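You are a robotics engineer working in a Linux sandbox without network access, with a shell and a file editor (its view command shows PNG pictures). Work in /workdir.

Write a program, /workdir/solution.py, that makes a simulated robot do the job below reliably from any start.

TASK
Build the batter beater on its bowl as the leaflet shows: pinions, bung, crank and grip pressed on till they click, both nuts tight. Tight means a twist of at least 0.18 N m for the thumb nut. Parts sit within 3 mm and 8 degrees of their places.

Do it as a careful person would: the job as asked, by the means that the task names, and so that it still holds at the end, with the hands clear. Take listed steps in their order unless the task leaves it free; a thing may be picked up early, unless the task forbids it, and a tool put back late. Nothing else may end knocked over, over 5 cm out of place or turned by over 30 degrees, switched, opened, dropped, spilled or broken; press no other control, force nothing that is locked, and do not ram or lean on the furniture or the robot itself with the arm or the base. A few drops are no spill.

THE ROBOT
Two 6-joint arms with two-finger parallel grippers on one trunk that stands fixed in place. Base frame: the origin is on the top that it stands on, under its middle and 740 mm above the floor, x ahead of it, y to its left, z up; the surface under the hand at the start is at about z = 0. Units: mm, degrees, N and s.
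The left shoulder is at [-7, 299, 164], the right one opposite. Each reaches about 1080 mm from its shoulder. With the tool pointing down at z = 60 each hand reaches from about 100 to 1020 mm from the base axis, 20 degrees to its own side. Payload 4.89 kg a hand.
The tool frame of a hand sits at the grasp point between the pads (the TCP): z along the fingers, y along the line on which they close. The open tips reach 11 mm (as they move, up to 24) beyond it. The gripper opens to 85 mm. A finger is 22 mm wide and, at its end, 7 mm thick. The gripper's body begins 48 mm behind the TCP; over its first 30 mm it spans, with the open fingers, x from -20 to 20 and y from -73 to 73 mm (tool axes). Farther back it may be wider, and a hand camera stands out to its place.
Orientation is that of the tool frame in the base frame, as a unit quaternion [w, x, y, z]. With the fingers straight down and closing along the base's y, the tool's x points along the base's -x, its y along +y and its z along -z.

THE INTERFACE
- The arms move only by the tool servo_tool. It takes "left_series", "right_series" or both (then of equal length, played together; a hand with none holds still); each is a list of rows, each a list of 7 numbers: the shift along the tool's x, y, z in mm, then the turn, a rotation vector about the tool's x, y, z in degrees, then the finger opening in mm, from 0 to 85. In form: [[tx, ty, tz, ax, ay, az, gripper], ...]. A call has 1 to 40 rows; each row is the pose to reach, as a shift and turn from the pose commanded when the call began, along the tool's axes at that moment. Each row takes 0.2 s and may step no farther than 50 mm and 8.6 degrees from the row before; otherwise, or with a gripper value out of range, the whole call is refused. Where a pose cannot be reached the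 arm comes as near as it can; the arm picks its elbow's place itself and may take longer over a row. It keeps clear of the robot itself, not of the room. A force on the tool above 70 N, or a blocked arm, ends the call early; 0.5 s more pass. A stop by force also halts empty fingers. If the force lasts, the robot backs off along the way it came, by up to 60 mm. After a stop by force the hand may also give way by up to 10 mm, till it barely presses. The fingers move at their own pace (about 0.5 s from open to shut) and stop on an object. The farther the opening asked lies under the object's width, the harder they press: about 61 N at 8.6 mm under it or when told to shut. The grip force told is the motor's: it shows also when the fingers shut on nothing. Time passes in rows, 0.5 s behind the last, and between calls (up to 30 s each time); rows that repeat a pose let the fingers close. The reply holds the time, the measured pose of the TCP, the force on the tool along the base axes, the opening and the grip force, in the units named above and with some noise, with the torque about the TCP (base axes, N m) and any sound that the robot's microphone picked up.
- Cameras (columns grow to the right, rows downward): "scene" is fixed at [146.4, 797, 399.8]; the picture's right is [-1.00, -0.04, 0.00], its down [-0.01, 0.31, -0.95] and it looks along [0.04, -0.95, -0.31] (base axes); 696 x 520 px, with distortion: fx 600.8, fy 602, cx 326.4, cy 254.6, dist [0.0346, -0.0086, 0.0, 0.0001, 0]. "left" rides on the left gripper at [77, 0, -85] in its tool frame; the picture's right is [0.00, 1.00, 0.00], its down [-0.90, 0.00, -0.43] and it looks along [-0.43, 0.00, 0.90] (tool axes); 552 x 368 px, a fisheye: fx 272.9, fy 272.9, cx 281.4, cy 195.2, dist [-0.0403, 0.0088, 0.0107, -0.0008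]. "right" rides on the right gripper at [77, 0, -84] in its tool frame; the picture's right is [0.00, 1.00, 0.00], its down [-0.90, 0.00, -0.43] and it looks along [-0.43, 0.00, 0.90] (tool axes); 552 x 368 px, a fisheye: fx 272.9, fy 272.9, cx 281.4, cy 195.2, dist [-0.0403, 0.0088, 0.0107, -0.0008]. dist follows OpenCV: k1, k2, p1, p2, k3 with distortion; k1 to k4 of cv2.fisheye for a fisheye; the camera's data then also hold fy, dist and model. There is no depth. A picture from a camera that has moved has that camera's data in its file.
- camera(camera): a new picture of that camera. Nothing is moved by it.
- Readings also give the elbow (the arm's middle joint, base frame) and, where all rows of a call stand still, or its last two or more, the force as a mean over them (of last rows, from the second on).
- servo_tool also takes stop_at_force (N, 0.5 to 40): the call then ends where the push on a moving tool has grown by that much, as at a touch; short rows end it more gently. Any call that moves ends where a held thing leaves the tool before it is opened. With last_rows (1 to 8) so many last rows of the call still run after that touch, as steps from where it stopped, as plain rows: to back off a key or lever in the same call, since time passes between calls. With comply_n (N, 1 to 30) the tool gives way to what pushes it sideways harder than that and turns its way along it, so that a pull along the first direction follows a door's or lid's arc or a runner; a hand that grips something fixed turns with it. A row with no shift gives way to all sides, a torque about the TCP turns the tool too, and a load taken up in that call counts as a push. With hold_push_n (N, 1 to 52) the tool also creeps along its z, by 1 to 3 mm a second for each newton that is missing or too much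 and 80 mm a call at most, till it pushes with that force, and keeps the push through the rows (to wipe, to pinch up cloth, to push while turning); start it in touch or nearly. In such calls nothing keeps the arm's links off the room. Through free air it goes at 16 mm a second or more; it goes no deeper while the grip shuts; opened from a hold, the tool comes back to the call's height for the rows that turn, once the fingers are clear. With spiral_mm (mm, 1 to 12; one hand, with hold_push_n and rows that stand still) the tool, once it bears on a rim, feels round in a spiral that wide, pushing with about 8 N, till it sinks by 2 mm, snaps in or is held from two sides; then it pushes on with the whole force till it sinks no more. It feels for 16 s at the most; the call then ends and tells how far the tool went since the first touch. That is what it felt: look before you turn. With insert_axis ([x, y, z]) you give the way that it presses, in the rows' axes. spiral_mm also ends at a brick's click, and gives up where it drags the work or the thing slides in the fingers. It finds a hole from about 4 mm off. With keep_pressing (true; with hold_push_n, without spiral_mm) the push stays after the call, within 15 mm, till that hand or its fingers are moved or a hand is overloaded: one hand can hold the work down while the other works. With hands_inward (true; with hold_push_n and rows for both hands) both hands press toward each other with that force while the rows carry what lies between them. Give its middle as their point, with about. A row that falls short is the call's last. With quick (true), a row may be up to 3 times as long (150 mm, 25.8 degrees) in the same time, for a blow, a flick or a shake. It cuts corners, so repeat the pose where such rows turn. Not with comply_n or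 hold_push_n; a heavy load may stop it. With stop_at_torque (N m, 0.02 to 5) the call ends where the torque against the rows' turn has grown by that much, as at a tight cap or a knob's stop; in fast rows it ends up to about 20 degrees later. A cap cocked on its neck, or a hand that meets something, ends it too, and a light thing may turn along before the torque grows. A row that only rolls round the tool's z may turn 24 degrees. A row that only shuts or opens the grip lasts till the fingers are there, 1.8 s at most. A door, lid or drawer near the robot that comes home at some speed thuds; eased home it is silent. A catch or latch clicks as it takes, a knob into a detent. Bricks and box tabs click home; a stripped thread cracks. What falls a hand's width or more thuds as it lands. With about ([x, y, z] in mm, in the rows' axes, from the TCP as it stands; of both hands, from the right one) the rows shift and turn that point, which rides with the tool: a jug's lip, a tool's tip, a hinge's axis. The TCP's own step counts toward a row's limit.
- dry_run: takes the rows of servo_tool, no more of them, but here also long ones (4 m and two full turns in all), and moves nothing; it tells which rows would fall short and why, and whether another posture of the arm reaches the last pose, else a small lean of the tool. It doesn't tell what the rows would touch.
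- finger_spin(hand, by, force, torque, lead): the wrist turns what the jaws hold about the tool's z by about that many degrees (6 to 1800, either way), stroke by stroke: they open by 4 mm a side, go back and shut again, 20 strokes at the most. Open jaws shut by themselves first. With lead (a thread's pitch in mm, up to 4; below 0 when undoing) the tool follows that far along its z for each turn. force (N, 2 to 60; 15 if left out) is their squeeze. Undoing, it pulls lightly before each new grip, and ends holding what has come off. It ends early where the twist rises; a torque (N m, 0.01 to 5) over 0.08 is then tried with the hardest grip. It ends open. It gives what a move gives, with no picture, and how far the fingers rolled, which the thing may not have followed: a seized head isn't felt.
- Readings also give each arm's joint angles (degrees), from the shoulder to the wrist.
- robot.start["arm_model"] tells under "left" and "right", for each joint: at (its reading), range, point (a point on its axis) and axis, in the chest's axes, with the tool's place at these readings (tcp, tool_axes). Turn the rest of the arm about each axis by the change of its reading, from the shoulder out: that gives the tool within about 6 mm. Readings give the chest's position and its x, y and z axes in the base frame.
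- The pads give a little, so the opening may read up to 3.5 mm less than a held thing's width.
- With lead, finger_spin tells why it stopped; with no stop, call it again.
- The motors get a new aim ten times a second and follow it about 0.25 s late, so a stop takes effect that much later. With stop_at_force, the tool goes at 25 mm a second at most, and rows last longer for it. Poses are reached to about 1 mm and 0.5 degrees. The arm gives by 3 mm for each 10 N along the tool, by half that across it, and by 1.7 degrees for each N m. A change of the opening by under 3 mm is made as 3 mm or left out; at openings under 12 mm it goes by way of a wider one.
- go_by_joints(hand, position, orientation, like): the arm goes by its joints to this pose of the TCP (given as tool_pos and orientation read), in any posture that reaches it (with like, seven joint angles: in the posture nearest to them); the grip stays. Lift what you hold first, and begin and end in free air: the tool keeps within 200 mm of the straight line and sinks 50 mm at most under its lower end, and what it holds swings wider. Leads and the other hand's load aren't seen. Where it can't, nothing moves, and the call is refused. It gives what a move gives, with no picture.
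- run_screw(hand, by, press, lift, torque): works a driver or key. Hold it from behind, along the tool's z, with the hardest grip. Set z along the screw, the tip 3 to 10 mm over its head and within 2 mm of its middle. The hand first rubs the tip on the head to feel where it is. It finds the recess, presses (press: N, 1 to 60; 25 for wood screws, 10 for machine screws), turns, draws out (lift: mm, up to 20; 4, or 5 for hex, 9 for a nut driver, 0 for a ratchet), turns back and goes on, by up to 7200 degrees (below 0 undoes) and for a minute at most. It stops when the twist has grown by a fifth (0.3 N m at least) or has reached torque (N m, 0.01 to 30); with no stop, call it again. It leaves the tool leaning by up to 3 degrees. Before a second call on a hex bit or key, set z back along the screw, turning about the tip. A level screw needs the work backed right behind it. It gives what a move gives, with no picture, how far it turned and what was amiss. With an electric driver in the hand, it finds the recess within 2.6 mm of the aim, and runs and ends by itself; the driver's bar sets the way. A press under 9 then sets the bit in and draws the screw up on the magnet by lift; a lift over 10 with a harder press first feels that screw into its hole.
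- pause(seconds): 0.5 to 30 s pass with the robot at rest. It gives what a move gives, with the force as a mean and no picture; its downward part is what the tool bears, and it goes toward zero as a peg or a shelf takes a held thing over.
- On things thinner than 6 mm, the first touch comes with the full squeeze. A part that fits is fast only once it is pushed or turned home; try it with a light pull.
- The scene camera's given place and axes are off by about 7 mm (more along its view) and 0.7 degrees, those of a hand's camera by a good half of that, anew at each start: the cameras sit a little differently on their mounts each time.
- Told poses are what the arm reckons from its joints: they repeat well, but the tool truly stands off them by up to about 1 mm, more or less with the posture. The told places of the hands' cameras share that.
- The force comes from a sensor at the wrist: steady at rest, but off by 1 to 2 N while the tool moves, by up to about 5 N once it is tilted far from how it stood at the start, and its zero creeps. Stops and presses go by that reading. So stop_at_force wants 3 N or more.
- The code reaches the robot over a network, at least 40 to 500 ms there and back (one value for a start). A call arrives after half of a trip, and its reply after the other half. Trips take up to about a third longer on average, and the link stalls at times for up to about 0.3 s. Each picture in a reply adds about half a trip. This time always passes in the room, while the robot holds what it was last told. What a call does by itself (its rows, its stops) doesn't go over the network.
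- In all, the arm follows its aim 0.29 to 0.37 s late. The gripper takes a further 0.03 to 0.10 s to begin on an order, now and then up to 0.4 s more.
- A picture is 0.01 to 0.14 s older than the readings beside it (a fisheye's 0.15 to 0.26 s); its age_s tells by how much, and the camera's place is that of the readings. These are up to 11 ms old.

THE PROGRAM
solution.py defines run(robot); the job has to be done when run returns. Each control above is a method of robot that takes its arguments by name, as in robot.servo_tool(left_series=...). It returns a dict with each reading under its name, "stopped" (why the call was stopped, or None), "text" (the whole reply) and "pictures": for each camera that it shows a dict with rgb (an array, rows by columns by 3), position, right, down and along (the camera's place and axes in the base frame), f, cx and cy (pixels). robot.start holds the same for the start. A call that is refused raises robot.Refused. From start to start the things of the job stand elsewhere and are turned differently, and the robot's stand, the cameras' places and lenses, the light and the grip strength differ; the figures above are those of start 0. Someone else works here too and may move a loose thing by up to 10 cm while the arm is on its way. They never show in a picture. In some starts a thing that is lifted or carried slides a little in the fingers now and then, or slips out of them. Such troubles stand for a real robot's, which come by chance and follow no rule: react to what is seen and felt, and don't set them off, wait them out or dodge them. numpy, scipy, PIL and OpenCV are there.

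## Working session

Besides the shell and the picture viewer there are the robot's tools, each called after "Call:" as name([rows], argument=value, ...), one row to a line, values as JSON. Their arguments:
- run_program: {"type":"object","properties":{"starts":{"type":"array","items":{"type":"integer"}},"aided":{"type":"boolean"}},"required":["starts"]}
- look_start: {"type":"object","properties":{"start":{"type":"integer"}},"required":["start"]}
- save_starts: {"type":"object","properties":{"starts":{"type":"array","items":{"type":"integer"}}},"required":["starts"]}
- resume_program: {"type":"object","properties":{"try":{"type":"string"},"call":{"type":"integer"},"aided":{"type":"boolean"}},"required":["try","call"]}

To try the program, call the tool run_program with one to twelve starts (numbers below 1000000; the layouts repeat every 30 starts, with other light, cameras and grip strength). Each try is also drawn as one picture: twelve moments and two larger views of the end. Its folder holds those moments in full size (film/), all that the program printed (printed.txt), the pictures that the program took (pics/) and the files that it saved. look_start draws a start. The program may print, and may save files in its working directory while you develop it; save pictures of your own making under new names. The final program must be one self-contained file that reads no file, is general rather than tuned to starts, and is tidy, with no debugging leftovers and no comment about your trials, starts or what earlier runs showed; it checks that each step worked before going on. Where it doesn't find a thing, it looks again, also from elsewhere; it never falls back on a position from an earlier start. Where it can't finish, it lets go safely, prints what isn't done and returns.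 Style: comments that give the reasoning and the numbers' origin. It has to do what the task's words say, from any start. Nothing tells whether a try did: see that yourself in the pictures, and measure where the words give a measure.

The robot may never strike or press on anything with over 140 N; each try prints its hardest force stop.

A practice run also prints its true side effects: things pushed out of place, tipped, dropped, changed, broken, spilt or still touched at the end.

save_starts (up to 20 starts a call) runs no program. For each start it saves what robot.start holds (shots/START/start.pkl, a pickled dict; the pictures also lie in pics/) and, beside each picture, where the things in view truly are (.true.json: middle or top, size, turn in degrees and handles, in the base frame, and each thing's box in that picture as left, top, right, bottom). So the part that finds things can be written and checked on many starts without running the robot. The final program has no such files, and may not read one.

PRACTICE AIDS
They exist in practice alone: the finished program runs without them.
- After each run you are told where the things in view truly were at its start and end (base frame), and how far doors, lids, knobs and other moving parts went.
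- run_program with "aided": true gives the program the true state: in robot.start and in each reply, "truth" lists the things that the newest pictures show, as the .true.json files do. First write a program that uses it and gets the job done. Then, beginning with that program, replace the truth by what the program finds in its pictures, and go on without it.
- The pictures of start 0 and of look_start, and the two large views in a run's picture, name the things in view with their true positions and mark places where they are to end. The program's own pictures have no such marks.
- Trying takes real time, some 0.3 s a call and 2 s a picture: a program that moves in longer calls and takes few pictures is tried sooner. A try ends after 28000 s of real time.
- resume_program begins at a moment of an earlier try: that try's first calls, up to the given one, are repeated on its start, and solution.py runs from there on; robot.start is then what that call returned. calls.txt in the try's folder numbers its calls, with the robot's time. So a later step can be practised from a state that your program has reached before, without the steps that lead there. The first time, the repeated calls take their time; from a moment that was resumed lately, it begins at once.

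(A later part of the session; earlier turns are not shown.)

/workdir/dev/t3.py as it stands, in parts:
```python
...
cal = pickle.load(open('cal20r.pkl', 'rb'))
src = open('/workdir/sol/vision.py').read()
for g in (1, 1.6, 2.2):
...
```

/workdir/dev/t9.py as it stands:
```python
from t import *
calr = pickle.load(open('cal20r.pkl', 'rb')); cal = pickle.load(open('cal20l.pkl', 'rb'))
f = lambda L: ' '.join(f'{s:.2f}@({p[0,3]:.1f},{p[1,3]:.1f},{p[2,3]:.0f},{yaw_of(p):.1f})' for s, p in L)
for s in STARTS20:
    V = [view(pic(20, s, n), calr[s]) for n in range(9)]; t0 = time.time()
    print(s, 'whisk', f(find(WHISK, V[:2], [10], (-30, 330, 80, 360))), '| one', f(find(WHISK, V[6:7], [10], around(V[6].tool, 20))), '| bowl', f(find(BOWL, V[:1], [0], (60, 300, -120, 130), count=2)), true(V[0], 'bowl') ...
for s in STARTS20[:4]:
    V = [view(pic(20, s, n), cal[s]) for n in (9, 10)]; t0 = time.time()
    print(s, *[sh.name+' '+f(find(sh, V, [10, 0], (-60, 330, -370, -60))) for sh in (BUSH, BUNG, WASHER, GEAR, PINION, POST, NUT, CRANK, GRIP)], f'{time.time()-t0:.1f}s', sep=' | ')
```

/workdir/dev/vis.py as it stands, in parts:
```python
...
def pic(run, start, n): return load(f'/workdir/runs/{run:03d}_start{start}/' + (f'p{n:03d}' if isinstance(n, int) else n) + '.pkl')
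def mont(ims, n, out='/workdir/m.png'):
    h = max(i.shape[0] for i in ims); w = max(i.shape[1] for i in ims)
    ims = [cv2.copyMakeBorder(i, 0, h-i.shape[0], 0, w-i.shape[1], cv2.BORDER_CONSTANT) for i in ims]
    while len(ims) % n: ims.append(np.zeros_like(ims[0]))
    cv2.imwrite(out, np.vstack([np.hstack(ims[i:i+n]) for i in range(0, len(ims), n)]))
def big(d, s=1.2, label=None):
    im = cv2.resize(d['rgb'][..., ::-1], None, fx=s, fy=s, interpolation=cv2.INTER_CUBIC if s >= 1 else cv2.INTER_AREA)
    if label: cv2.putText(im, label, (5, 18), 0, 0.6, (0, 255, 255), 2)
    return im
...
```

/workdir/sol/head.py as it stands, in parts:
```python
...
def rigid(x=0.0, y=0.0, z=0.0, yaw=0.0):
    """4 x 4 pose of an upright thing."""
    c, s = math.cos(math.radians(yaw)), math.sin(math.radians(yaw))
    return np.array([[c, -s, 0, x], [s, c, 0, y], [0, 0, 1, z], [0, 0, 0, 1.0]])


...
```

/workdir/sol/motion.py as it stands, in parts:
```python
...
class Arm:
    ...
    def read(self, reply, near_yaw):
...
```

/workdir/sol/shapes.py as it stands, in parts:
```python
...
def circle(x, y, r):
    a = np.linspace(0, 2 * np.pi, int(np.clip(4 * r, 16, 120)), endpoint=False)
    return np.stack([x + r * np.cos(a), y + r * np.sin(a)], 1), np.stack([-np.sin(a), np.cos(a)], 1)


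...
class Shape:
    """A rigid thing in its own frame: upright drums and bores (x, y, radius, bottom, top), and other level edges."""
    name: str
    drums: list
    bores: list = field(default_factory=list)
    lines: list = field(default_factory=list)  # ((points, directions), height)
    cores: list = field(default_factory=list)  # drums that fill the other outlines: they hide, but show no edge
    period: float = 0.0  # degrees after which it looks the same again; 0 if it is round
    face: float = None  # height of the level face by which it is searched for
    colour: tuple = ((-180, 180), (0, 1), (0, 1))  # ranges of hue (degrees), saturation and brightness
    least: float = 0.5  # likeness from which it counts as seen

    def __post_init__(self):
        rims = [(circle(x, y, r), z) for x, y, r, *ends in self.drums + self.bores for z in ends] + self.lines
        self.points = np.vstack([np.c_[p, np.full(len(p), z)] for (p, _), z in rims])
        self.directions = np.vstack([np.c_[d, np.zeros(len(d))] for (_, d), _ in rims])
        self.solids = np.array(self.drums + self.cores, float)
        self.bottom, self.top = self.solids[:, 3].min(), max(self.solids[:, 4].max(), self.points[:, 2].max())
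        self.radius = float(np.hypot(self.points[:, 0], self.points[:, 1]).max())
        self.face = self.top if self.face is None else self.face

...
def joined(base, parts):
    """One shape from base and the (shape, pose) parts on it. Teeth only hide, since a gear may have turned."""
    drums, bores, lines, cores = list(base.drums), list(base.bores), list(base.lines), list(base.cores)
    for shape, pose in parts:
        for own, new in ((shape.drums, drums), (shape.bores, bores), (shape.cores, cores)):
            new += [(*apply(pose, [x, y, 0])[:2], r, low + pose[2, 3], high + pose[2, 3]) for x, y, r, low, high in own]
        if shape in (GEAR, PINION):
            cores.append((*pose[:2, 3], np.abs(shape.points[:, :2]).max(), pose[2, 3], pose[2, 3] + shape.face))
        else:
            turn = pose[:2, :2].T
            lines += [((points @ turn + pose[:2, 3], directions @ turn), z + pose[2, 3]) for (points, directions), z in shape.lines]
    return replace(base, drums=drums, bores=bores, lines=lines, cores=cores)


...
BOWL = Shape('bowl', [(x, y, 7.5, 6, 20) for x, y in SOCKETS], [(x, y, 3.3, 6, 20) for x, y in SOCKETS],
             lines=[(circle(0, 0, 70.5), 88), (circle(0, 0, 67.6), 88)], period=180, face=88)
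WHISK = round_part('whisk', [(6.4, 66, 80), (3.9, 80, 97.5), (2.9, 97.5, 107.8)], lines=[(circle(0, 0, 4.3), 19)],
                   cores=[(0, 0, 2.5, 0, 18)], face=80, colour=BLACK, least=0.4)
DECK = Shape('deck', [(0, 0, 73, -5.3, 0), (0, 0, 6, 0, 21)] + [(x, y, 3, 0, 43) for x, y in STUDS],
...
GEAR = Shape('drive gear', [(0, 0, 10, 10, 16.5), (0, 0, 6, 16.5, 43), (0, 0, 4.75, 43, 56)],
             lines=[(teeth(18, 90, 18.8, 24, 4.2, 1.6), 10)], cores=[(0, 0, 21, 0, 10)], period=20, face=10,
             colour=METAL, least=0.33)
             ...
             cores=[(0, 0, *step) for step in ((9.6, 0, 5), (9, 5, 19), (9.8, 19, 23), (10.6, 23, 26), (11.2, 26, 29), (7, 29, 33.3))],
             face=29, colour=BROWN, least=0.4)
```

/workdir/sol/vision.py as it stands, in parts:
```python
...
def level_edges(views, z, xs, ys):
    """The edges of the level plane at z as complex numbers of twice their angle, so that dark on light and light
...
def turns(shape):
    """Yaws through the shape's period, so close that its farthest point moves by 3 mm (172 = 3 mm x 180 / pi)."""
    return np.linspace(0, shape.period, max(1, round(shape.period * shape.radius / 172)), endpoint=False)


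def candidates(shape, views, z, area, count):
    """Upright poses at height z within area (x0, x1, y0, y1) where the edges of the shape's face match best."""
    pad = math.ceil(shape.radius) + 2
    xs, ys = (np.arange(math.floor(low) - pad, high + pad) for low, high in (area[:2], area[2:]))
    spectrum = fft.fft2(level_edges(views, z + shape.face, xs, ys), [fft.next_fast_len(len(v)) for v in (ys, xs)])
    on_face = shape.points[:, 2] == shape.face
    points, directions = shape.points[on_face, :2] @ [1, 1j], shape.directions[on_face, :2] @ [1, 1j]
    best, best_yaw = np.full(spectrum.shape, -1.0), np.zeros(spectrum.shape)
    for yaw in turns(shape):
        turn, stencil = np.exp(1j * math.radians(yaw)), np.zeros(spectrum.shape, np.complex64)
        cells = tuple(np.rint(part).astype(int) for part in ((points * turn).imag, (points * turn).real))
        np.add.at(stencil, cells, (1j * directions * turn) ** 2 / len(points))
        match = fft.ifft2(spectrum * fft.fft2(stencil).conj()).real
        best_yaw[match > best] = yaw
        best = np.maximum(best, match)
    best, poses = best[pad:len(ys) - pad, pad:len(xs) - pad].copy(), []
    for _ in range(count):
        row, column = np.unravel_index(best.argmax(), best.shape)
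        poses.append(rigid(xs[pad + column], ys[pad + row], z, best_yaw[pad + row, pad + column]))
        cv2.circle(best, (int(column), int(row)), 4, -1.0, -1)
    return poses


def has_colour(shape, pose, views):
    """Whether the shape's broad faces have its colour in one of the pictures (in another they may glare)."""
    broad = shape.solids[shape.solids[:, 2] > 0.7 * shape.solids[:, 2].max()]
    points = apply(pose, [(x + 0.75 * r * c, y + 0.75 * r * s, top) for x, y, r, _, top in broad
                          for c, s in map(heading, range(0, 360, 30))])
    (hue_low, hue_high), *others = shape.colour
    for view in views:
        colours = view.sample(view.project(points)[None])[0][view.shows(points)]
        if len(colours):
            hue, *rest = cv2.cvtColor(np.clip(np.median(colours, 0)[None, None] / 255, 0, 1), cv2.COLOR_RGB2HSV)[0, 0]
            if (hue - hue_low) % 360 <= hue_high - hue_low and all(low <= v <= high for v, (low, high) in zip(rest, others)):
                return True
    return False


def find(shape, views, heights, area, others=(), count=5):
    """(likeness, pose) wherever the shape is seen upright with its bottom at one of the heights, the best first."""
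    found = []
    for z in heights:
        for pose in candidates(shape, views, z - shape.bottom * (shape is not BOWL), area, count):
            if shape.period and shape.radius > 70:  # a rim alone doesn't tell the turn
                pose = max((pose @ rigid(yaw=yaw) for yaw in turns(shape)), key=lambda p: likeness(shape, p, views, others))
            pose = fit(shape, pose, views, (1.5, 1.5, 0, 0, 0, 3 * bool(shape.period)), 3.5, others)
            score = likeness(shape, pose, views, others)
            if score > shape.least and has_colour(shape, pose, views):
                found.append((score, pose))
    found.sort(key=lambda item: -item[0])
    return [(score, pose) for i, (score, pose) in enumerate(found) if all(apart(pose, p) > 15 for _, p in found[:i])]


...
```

View /workdir/start0/pics/000_scene.png

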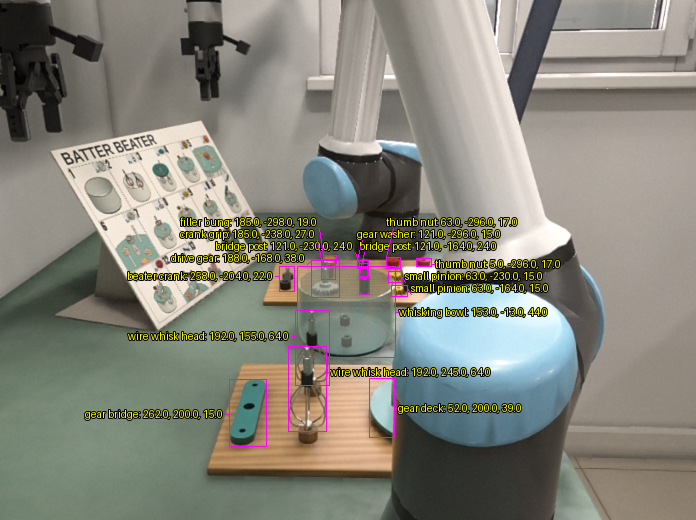

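```bash
cd /workdir/dev && cat > v1.py <<'E'
from t import *
ims=[big(pic(20,s,n),1.0,f'{s}:{n}') for s in (16,4) for n in (0,1,9)]+[big(pic(20,22,n),1.0,f'22:{n}') for n in (2,6,8)]
mont(ims,3)
for t in pic(20,4,1)['truth']+pic(20,4,9)['truth']: print({k:v for k,v in t.items() if k not in ('box',)})
E
python v1.py; cat /workdir/dev/aid.py | head -120
```

```text
{'name': 'whisking bowl', 'centre': [133.0, 44.0, 44.0], 'size': [140.0, 140.0, 88.0], 'yaw': -93.0, 'tilt': 0, 'foot_top_z': [0.0, 88.0]}
{'name': 'wire whisk head', 'centre': [192.0, 294.0, 64.0], 'size': [49.0, 44.0, 108.0], 'yaw': -90.0, 'tilt': 0, 'foot_top_z': [10.0, 118.0]}
{'name': 'wire whisk head', 'centre': [192.0, 204.0, 64.0], 'size': [49.0, 44.0, 108.0], 'yaw': -90.0, 'tilt': 0, 'foot_top_z': [10.0, 118.0]}
{'name': 'gear deck', 'centre': [52.0, 250.0, 39.0], 'size': [146.0, 146.0, 58.0], 'yaw': -90.0, 'tilt': 0, 'foot_top_z': [10.0, 68.0]}
{'name': 'beater bush', 'centre': [5.0, -114.0, 17.0], 'size': [20.0, 19.0, 14.0], 'yaw': -90.0, 'tilt': 0, 'foot_top_z': [10.0, 24.0]}
{'name': 'bridge post', 'centre': [121.0, -114.0, 24.0], 'size': [16.0, 15.0, 27.0], 'yaw': -90.0, 'tilt': 0, 'foot_top_z': [10.0, 37.0]}
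{'name': 'beater bush', 'centre': [5.0, -180.0, 17.0], 'size': [20.0, 19.0, 14.0], 'yaw': -90.0, 'tilt': 0, 'foot_top_z': [10.0, 24.0]}
{'name': 'bridge post', 'centre': [121.0, -180.0, 24.0], 'size': [16.0, 15.0, 27.0], 'yaw': -90.0, 'tilt': 0, 'foot_top_z': [10.0, 37.0]}
{'name': 'drive gear', 'centre': [188.0, -118.0, 38.0], 'size': [48.0, 47.0, 56.0], 'yaw': -90.0, 'tilt': 0, 'foot_top_z': [10.0, 66.0]}
{'name': 'gear bridge', 'centre': [262.0, 250.0, 15.0], 'size': [26.0, 118.0, 9.0], 'yaw': 0.0, 'tilt': 0, 'foot_top_z': [10.0, 19.0]}
{'name': 'thumb nut', 'centre': [5.0, -246.0, 17.0], 'size': [26.0, 25.0, 14.0], 'yaw': -90.0, 'tilt': 0, 'foot_top_z': [10.0, 24.0]}
{'name': 'small pinion', 'centre': [63.0, -180.0, 15.0], 'size': [28.0, 29.0, 10.0], 'yaw': -90.0, 'tilt': 0, 'foot_top_z': [10.0, 20.0]}
{'name': 'thumb nut', 'centre': [63.0, -246.0, 17.0], 'size': [26.0, 25.0, 14.0], 'yaw': -90.0, 'tilt': 0, 'foot_top_z': [10.0, 24.0]}
{'name': 'beater crank', 'centre': [258.0, -154.0, 22.0], 'size': [68.0, 20.0, 24.0], 'yaw': -90.0, 'tilt': 0, 'foot_top_z': [10.0, 34.0]}
{'name': 'crank grip', 'centre': [185.0, -188.0, 27.0], 'size': [24.0, 24.0, 33.0], 'yaw': -90.0, 'tilt': 0, 'foot_top_z': [10.0, 43.0]}
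{'name': 'filler bung', 'centre': [185.0, -248.0, 19.0], 'size': [24.0, 24.0, 17.0], 'yaw': -90.0, 'tilt': 0, 'foot_top_z': [10.0, 27.0]}
{'name': 'whisking bowl', 'centre': [133.0, 44.0, 44.0], 'size': [140.0, 140.0, 88.0], 'yaw': -93.0, 'tilt': 0, 'foot_top_z': [0.0, 88.0]}
{'name': 'wire whisk head', 'centre': [192.0, 294.0, 64.0], 'size': [49.0, 44.0, 108.0], 'yaw': -90.0, 'tilt': 0, 'foot_top_z': [10.0, 118.0]}
{'name': 'wire whisk head', 'centre': [192.0, 204.0, 64.0], 'size': [49.0, 44.0, 108.0], 'yaw': -90.0, 'tilt': 0, 'foot_top_z': [10.0, 118.0]}
{'name': 'gear deck', 'centre': [52.0, 250.0, 39.0], 'size': [146.0, 146.0, 58.0], 'yaw': -90.0, 'tilt': 0, 'foot_top_z': [10.0, 68.0]}
{'name': 'beater bush', 'centre': [5.0, -114.0, 17.0], 'size': [20.0, 19.0, 14.0], 'yaw': -90.0, 'tilt': 0, 'foot_top_z': [10.0, 24.0]}
{'name': 'bridge post', 'centre': [121.0, -114.0, 24.0], 'size': [16.0, 15.0, 27.0], 'yaw': -90.0, 'tilt': 0, 'foot_top_z': [10.0, 37.0]}
{'name': 'beater bush', 'centre': [5.0, -180.0, 17.0], 'size': [20.0, 19.0, 14.0], 'yaw': -90.0, 'tilt': 0, 'foot_top_z': [10.0, 24.0]}
{'name': 'bridge post', 'centre': [121.0, -180.0, 24.0], 'size': [16.0, 15.0, 27.0], 'yaw': -90.0, 'tilt': 0, 'foot_top_z': [10.0, 37.0]}
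{'name': 'gear washer', 'centre': [121.0, -246.0, 15.0], 'size': [22.0, 21.0, 9.0], 'yaw': -90.0, 'tilt': 0, 'foot_top_z': [10.0, 19.0]}
{'name': 'drive gear', 'centre': [188.0, -118.0, 38.0], 'size': [48.0, 47.0, 56.0], 'yaw': -90.0, 'tilt': 0, 'foot_top_z': [10.0, 66.0]}
{'name': 'gear bridge', 'centre': [262.0, 250.0, 15.0], 'size': [26.0, 118.0, 9.0], 'yaw': 0.0, 'tilt': 0, 'foot_top_z': [10.0, 19.0]}
{'name': 'small pinion', 'centre': [63.0, -114.0, 15.0], 'size': [28.0, 29.0, 10.0], 'yaw': -90.0, 'tilt': 0, 'foot_top_z': [10.0, 20.0]}
{'name': 'thumb nut', 'centre': [5.0, -246.0, 17.0], 'size': [26.0, 25.0, 14.0], 'yaw': -90.0, 'tilt': 0, 'foot_top_z': [10.0, 24.0]}
{'name': 'small pinion', 'centre': [63.0, -180.0, 15.0], 'size': [28.0, 29.0, 10.0], 'yaw': -90.0, 'tilt': 0, 'foot_top_z': [10.0, 20.0]}
{'name': 'thumb nut', 'centre': [63.0, -246.0, 17.0], 'size': [26.0, 25.0, 14.0], 'yaw': -90.0, 'tilt': 0, 'foot_top_z': [10.0, 24.0]}
{'name': 'beater crank', 'centre': [258.0, -154.0, 22.0], 'size': [68.0, 20.0, 24.0], 'yaw': -90.0, 'tilt': 0, 'foot_top_z': [10.0, 34.0]}
def rot2(a, v): c, s = unit(a); return np.array([c*v[0]-s*v[1], s*v[0]+c*v[1]])
def pick(a, tag, name, xy, tip, yaw=-90, pitch=0, width=20, bottom=10, grip=0, top=200, fix=None):
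    """tip: fingertip height above the part's bottom. returns part bottom in tool frame"""
    R = att([yaw, pitch, 0]); off = -24*R[:, 2]; z = bottom+tip+off[2]; xy = np.array(xy, float)
    a.go([*a.aim[:2], max(top, a.aim[2])], [*xy, top, yaw, pitch, 0], [*(xy+off[:2]), z+75], grip=width+16); a.snap(tag+'_hover', [name])
    pass
    a.to(xy+off[:2], z+30); a.to(xy+off[:2], z, step=15)
    a.still(grip=grip); a.snap(tag+'_shut', [name])
    held = R.T @ (np.r_[xy, bottom]-a.pose[:3]); held[1] = 0
    a.z(z+20, step=10); a.z(top); a.snap(tag+'_up', [name])
    return held
def deck(a):
    t = a.truth('gear deck'); return np.array(t['centre'][:2], float), t['yaw']+90
def place(a, tag, name, held, local, entry, seat, yaw, press=0, D=None, release=True, err=(0, 0), top=200, side=3):
    pitch = a.aim[4]; C, d = D
    def tcp(z): R = att([yaw+d, pitch, 0]); return np.r_[C+rot2(d, local)+err, z]-R @ held
    p = tcp(entry+30); a.go([*p[:2], max(top, p[2]), yaw+d], p); a.snap(tag+'_over', [name, 'deck'])
    C, d = deck(a); p = tcp(entry+12); a.to(p[:2], p[2], step=10)
    p = tcp(entry+3); a.to(p[:2], p[2], step=5); a.snap(tag+'_near', [name, 'deck'])
    a.z(tcp(seat-3)[2], step=2, stop_at_force=4); print('   bottom at', (a.pose[:3]+att(a.pose[3:]) @ held).round(1), 'seat', seat)
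    a.snap(tag+'_in', [name, 'deck'])
    if (a.pose[:3]+att(a.pose[3:]) @ held)[2] > seat+2.5:
        rep = a.still(5, hold_push_n=10); print('   bottom at', (a.pose[:3]+att(a.pose[3:]) @ held).round(1))
    if (a.pose[:3]+att(a.pose[3:]) @ held)[2] > seat+2.5 and not press:
        rep = a.still(5, hold_push_n=10, spiral_mm=3); print('   bottom at', (a.pose[:3]+att(a.pose[3:]) @ held).round(1)); print(rep['text'][rep['text'].find('chest axes'):])
        a.snap(tag+'_in2', [name, 'deck'])
    if release:
        a.still(grip=a.gap+2*side); a.z(a.aim[2]+70); a.snap(tag+'_done', [name, 'deck'])
    return deck(a)

def tippress(a, tag, name, local, topz, opening, D, yaw=-90):
    C, d = D; xy = C+rot2(d, local)
    a.go([*xy, topz+24+40, yaw+d, 0, 0], grip=opening); a.to(xy, topz+24+8, step=10)
    a.z(topz+24-3, step=2, stop_at_force=4)
    for f in (15, 25, 35, 45, 52):
        rep = a.still(5, hold_push_n=f)
        if 'heard' in rep: break
    a.z(a.pose[2]+6, step=10); a.z(a.pose[2]+60); a.snap(tag+'_pressed', [name, 'deck'])
    return deck(a)

def screw(l, tag, N, z):
    for k in range(14):
        l.go([*N, z, -55], turn=22); l.aim[2] = l.pose[2]; l.still(grip=0); z0 = l.pose[2]
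        rep = l.go([*l.aim[:3], -222], turn=20, hold_push_n=6 if k < 2 else 14, stop_at_torque=0.1)
        z = l.pose[2]; l.aim[3] = l.pose[3]
        if rep['stopped']: break
        l.aim[2] = l.pose[2]; l.still(grip=33)
        if k % 3 == 0: l.snap(tag+'_t%d' % k, ['nut'])
    l.snap(tag+'_seat', ['nut', 'deck', 'bowl'])
    for k in range(8):
        l.aim[2] = l.pose[2]
        rep = l.go([*l.aim[:3], l.aim[3]-5], turn=2.5, hold=1, hold_push_n=26)
        if l.M[2] > 0.27: break
    l.snap(tag+'_tight', ['nut', 'deck', 'bowl'])
    l.aim[2] = l.pose[2]; l.still(grip=33); l.z(l.aim[2]+20); l.z(230); l.snap(tag+'_done', ['nut', 'deck', 'bowl'])
```

View /workdir/m.png

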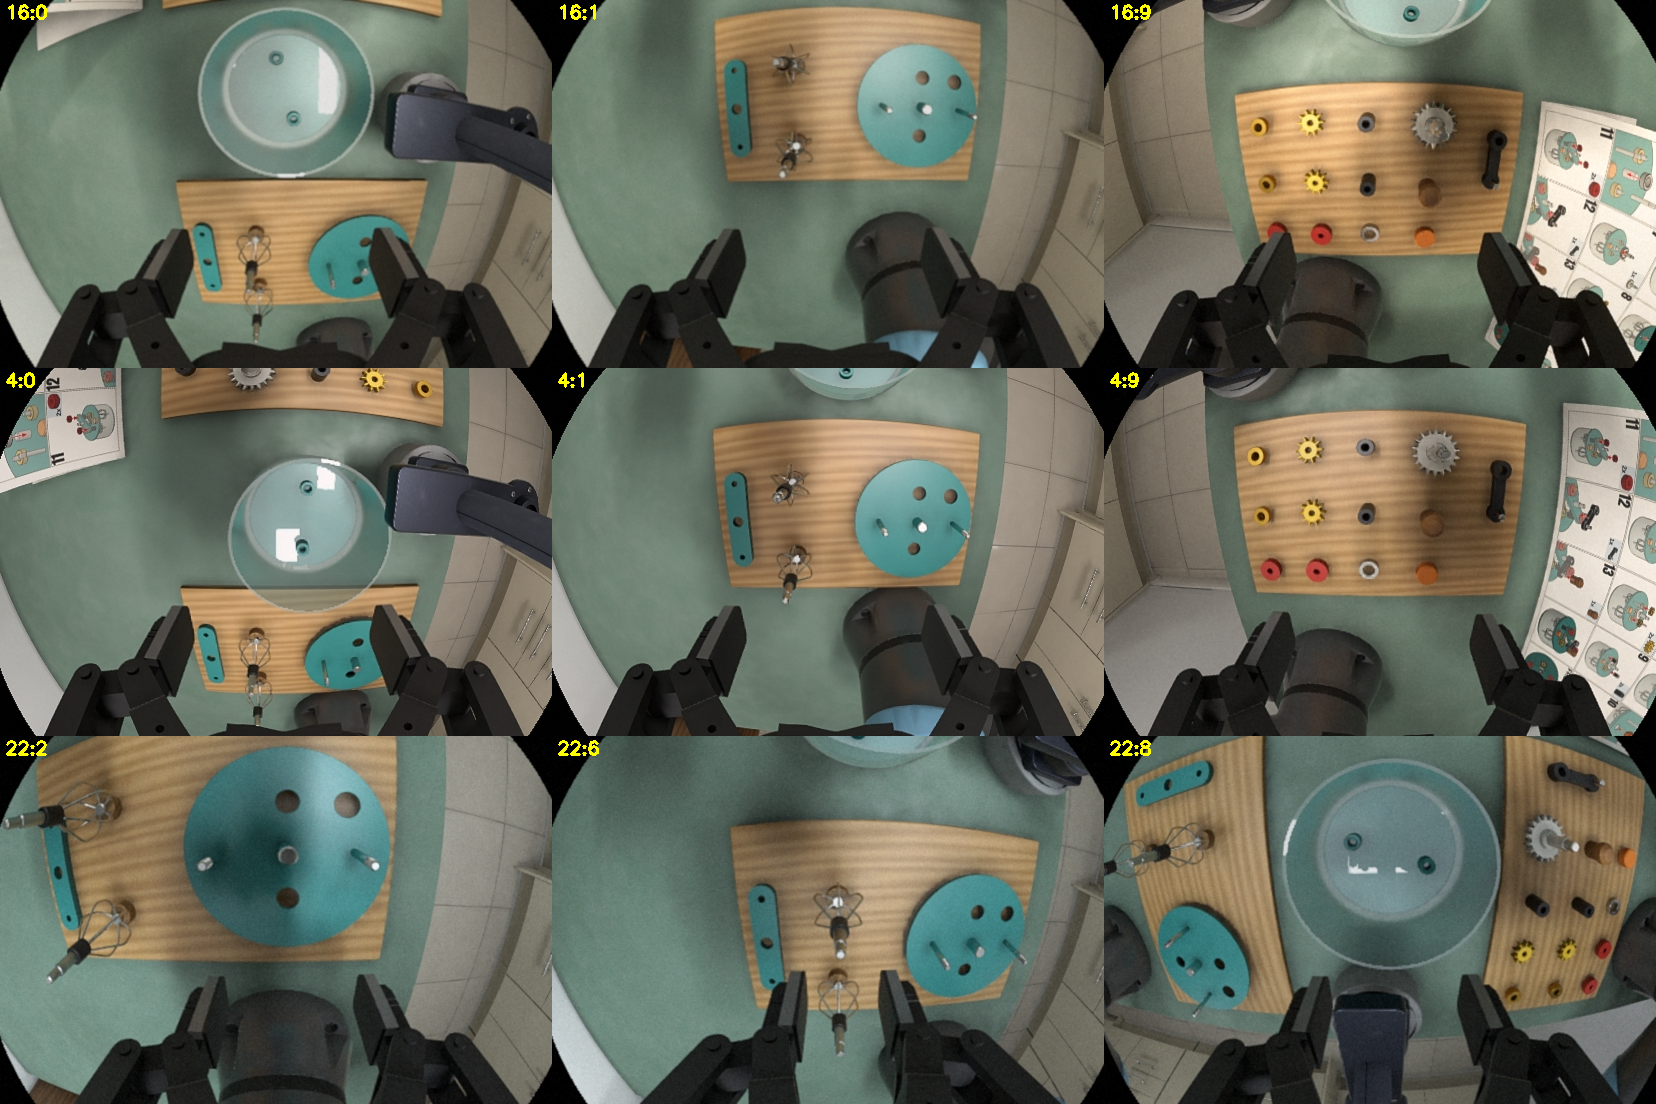

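```bash
cd /workdir && python - <<'E'
import re
s=open('sol/shapes.py').read()
s=s.replace("    face: float = None  # height of the level face by which it is searched for\n","    faces: tuple = ()  # heights of the level edges by which it is searched for; its top, if none are given\n")
s=s.replace("self.face = self.top if self.face is None else self.face","self.faces = self.faces or (self.top,)")
s=s.replace("pose[2, 3] + shape.face))","pose[2, 3] + shape.faces[0]))")
s=s.replace("period=180, face=88)","cores=[(0, 0, 1, 0, 6)], period=180, faces=(88,))")
s=s.replace("face=80, colour","faces=(19, 66, 80, 97.5, 107.8), colour")
s=s.replace("face=0,","faces=(0,),").replace("face=10,","faces=(10,),").replace("face=9,","faces=(9, 14),").replace("face=29,","faces=(0, 29),")
open('sol/shapes.py','w').write(s)
s=open('sol/vision.py').read()
a=s.index("def candidates("); b=s.index("def has_colour(")
s=s[:a]+'''def candidates(shape, views, z, area, count):
    """Upright poses at height z within area (x0, x1, y0, y1) where the edges of the shape's faces match best."""
    pad = math.ceil(shape.radius) + 2
    xs, ys = (np.arange(math.floor(low) - pad, high + pad) for low, high in (area[:2], area[2:]))
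    size = [fft.next_fast_len(len(v)) for v in (ys, xs)]
    spectra = {face: fft.fft2(level_edges(views, z + face, xs, ys), size) for face in shape.faces}
    points, directions = shape.points[:, :2] @ [1, 1j], shape.directions[:, :2] @ [1, 1j]
    best, best_yaw = np.full(size, -np.inf), np.zeros(size)
    for yaw in turns(shape):
        turn, product = np.exp(1j * math.radians(yaw)), 0
        for face, spectrum in spectra.items():
            stencil, on_face = np.zeros(size, np.complex64), shape.points[:, 2] == face
            cells = points[on_face] * turn
            np.add.at(stencil, (np.rint(cells.imag).astype(int), np.rint(cells.real).astype(int)), (1j * directions[on_face] * turn) ** 2)
            product = product + spectrum * fft.fft2(stencil).conj()
        match = fft.ifft2(product).real
        best_yaw[match > best] = yaw
        best = np.maximum(best, match)
    best, poses = best[pad:len(ys) - pad, pad:len(xs) - pad].copy(), []
    for _ in range(count):
        row, column = np.unravel_index(best.argmax(), best.shape)
        if best[row, column] > 0:
            poses.append(rigid(xs[pad + column], ys[pad + row], z, best_yaw[pad + row, pad + column]))
        cv2.circle(best, (int(column), int(row)), 3, 0.0, -1)
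    return poses


'''+s[b:]
s=s.replace("z - shape.bottom * (shape is not BOWL)","z - shape.bottom").replace("others=(), count=5):","others=(), count=8):")
open('sol/vision.py','w').write(s)
E
cd dev && python t9.py
```

```text
16 whisk 0.59@(192.0,155.0,10,0.0) 0.50@(192.1,245.2,10,0.0) | one 0.53@(191.8,155.1,10,0.0) | bowl 0.87@(155.1,-20.0,0,-164.8) [155.0, -20.0, 44.0] 15.0 | bridge 0.89@(262.4,200.3,10,90.0) 2.9s
9 whisk 0.57@(192.0,154.5,10,0.0) 0.55@(191.7,245.0,10,0.0) | one 0.60@(191.4,155.1,10,0.0) | bowl 0.81@(161.6,-9.2,0,176.1) [162.0, -9.0, 44.0] -3.0 | bridge 0.89@(262.1,199.7,10,89.9) 2.4s
3 whisk 0.53@(191.4,166.5,10,0.0) 0.50@(195.7,256.8,10,0.0) | one 0.59@(191.3,166.6,10,0.0) | bowl 0.77@(161.7,-17.0,0,161.4) [162.0, -17.0, 44.0] -18.0 | bridge 0.88@(264.0,209.2,10,87.3) 2.6s
4 whisk 0.57@(192.4,204.7,10,0.0) 0.50@(192.3,294.7,10,0.0) | one 0.58@(192.4,204.6,10,0.0) | bowl 0.75@(133.4,44.8,0,176.9) [133.0, 44.0, 44.0] -3.0 | bridge 0.91@(262.7,250.0,10,90.0) 2.8s
22 whisk 0.55@(194.8,168.6,10,0.0) 0.52@(194.8,258.9,10,0.0) | one 0.61@(194.7,168.7,10,0.0) | bowl 0.81@(165.1,-17.2,0,161.3) [165.0, -17.0, 44.0] -19.0 | bridge 0.89@(265.3,213.9,10,90.0) 2.5s
25 whisk 0.60@(196.1,254.7,10,0.0) 0.51@(190.7,164.2,10,0.0) | one 0.56@(190.3,164.4,10,0.0) | bowl 0.71@(138.6,-26.2,0,-171.6) [139.0, -26.0, 44.0] 6.0 | bridge 0.88@(263.9,206.0,10,86.6) 2.4s
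12 whisk 0.55@(192.6,155.3,10,0.0) 0.50@(192.7,245.3,10,0.0) | one 0.60@(192.4,155.1,10,0.0) | bowl 0.83@(163.9,-19.2,0,-172.0) [163.0, -20.0, 44.0] 8.0 | bridge 0.90@(263.1,200.7,10,90.0) 2.5s
17 whisk 0.51@(197.0,158.5,10,0.0) 0.51@(190.8,248.4,10,0.0) | one 0.53@(190.8,248.1,10,0.0) | bowl 0.87@(141.3,-21.4,0,-174.2) [142.0, -22.0, 44.0] 6.0 | bridge 0.90@(264.0,208.7,10,94.0) 2.6s
16 | bush 0.75@(5.0,-230.0,10,0.0) 0.74@(5.2,-164.3,10,0.0) | bung 0.75@(184.9,-297.4,10,0.0) | washer 0.77@(120.8,-295.9,10,0.0) | drive gear 0.45@(187.9,-167.9,10,-0.2) | pinion 0.58@(63.1,-164.1,10,0.2) 0.53@(63.0,-230.0,10,0.6) | post 0.86@(121.1,-230.1,10,0.0) 0.81@(121.1,-164.1,10,0.0) | thumb nut 0.85@(62.9,-296.1,10,0.0) 0.82@(1.3,-299.7,0,0.0) | crank 0.72@(258.2,-180.0,10,-0.9) 0.53@(262.5,-229.3,0,179.3) | grip 0.59@(185.2,-238.1,10,0.0) 0.49@(6.6,-293.8,0,0.0) 0.47@(184.2,-296.0,0,0.0) | 5.7s
9 | bush 0.75@(5.2,-230.0,10,0.0) 0.74@(5.3,-164.3,10,0.0) | bung 0.71@(184.9,-297.8,10,0.0) | washer 0.75@(121.0,-296.0,10,0.0) | drive gear 0.47@(188.0,-167.8,10,0.0) | pinion 0.49@(63.1,-229.9,10,0.2) 0.49@(63.1,-164.0,10,-0.2) | post 0.83@(121.1,-230.0,10,0.0) 0.76@(121.1,-164.0,10,0.0) | thumb nut 0.82@(63.0,-296.2,10,0.0) 0.82@(5.0,-296.0,10,0.0) | crank 0.66@(258.3,-180.1,10,-0.6) 0.52@(257.8,-227.5,10,179.2) | grip 0.51@(185.3,-238.3,10,0.0) 0.47@(184.2,-296.5,0,0.0) | 5.4s
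3 | bush 0.78@(5.2,-230.0,10,0.0) 0.76@(5.2,-164.2,10,0.0) | bung 0.76@(184.7,-297.6,10,0.0) | washer 0.75@(120.8,-295.9,10,0.0) | drive gear 0.48@(187.9,-168.0,10,-0.3) | pinion 0.57@(63.1,-164.1,10,-0.0) 0.53@(63.1,-229.9,10,-0.1) | post 0.86@(121.0,-230.0,10,0.0) 0.79@(120.9,-164.0,10,0.0) | thumb nut 0.84@(5.0,-295.9,10,0.0) 0.84@(63.0,-296.1,10,0.0) | crank 0.71@(258.0,-180.1,10,-0.5) 0.54@(257.7,-227.5,10,179.5) | grip 0.57@(185.1,-238.3,10,0.0) 0.47@(183.8,-296.3,0,0.0) 0.42@(122.8,-161.0,0,0.0) | 5.1s
4 | bush 0.75@(5.3,-114.3,10,0.0) 0.73@(5.3,-180.1,10,0.0) 0.59@(119.5,-113.9,10,0.0) | bung 0.73@(184.9,-247.4,10,0.0) | washer 0.81@(121.1,-245.9,10,0.0) | drive gear 0.56@(188.0,-118.2,10,-0.2) | pinion 0.58@(63.2,-114.2,10,0.2) 0.54@(63.2,-180.0,10,0.3) | post 0.85@(121.0,-180.2,10,0.0) 0.71@(120.9,-113.9,10,0.0) | thumb nut 0.83@(5.1,-245.9,10,0.0) 0.79@(63.0,-246.0,10,0.0) | crank 0.70@(258.1,-130.1,10,-0.7) 0.51@(257.8,-177.6,10,179.9) | grip 0.64@(185.2,-188.0,10,0.0) 0.51@(123.6,-114.4,0,0.0) 0.44@(184.0,-246.4,0,0.0) | 5.6s
```

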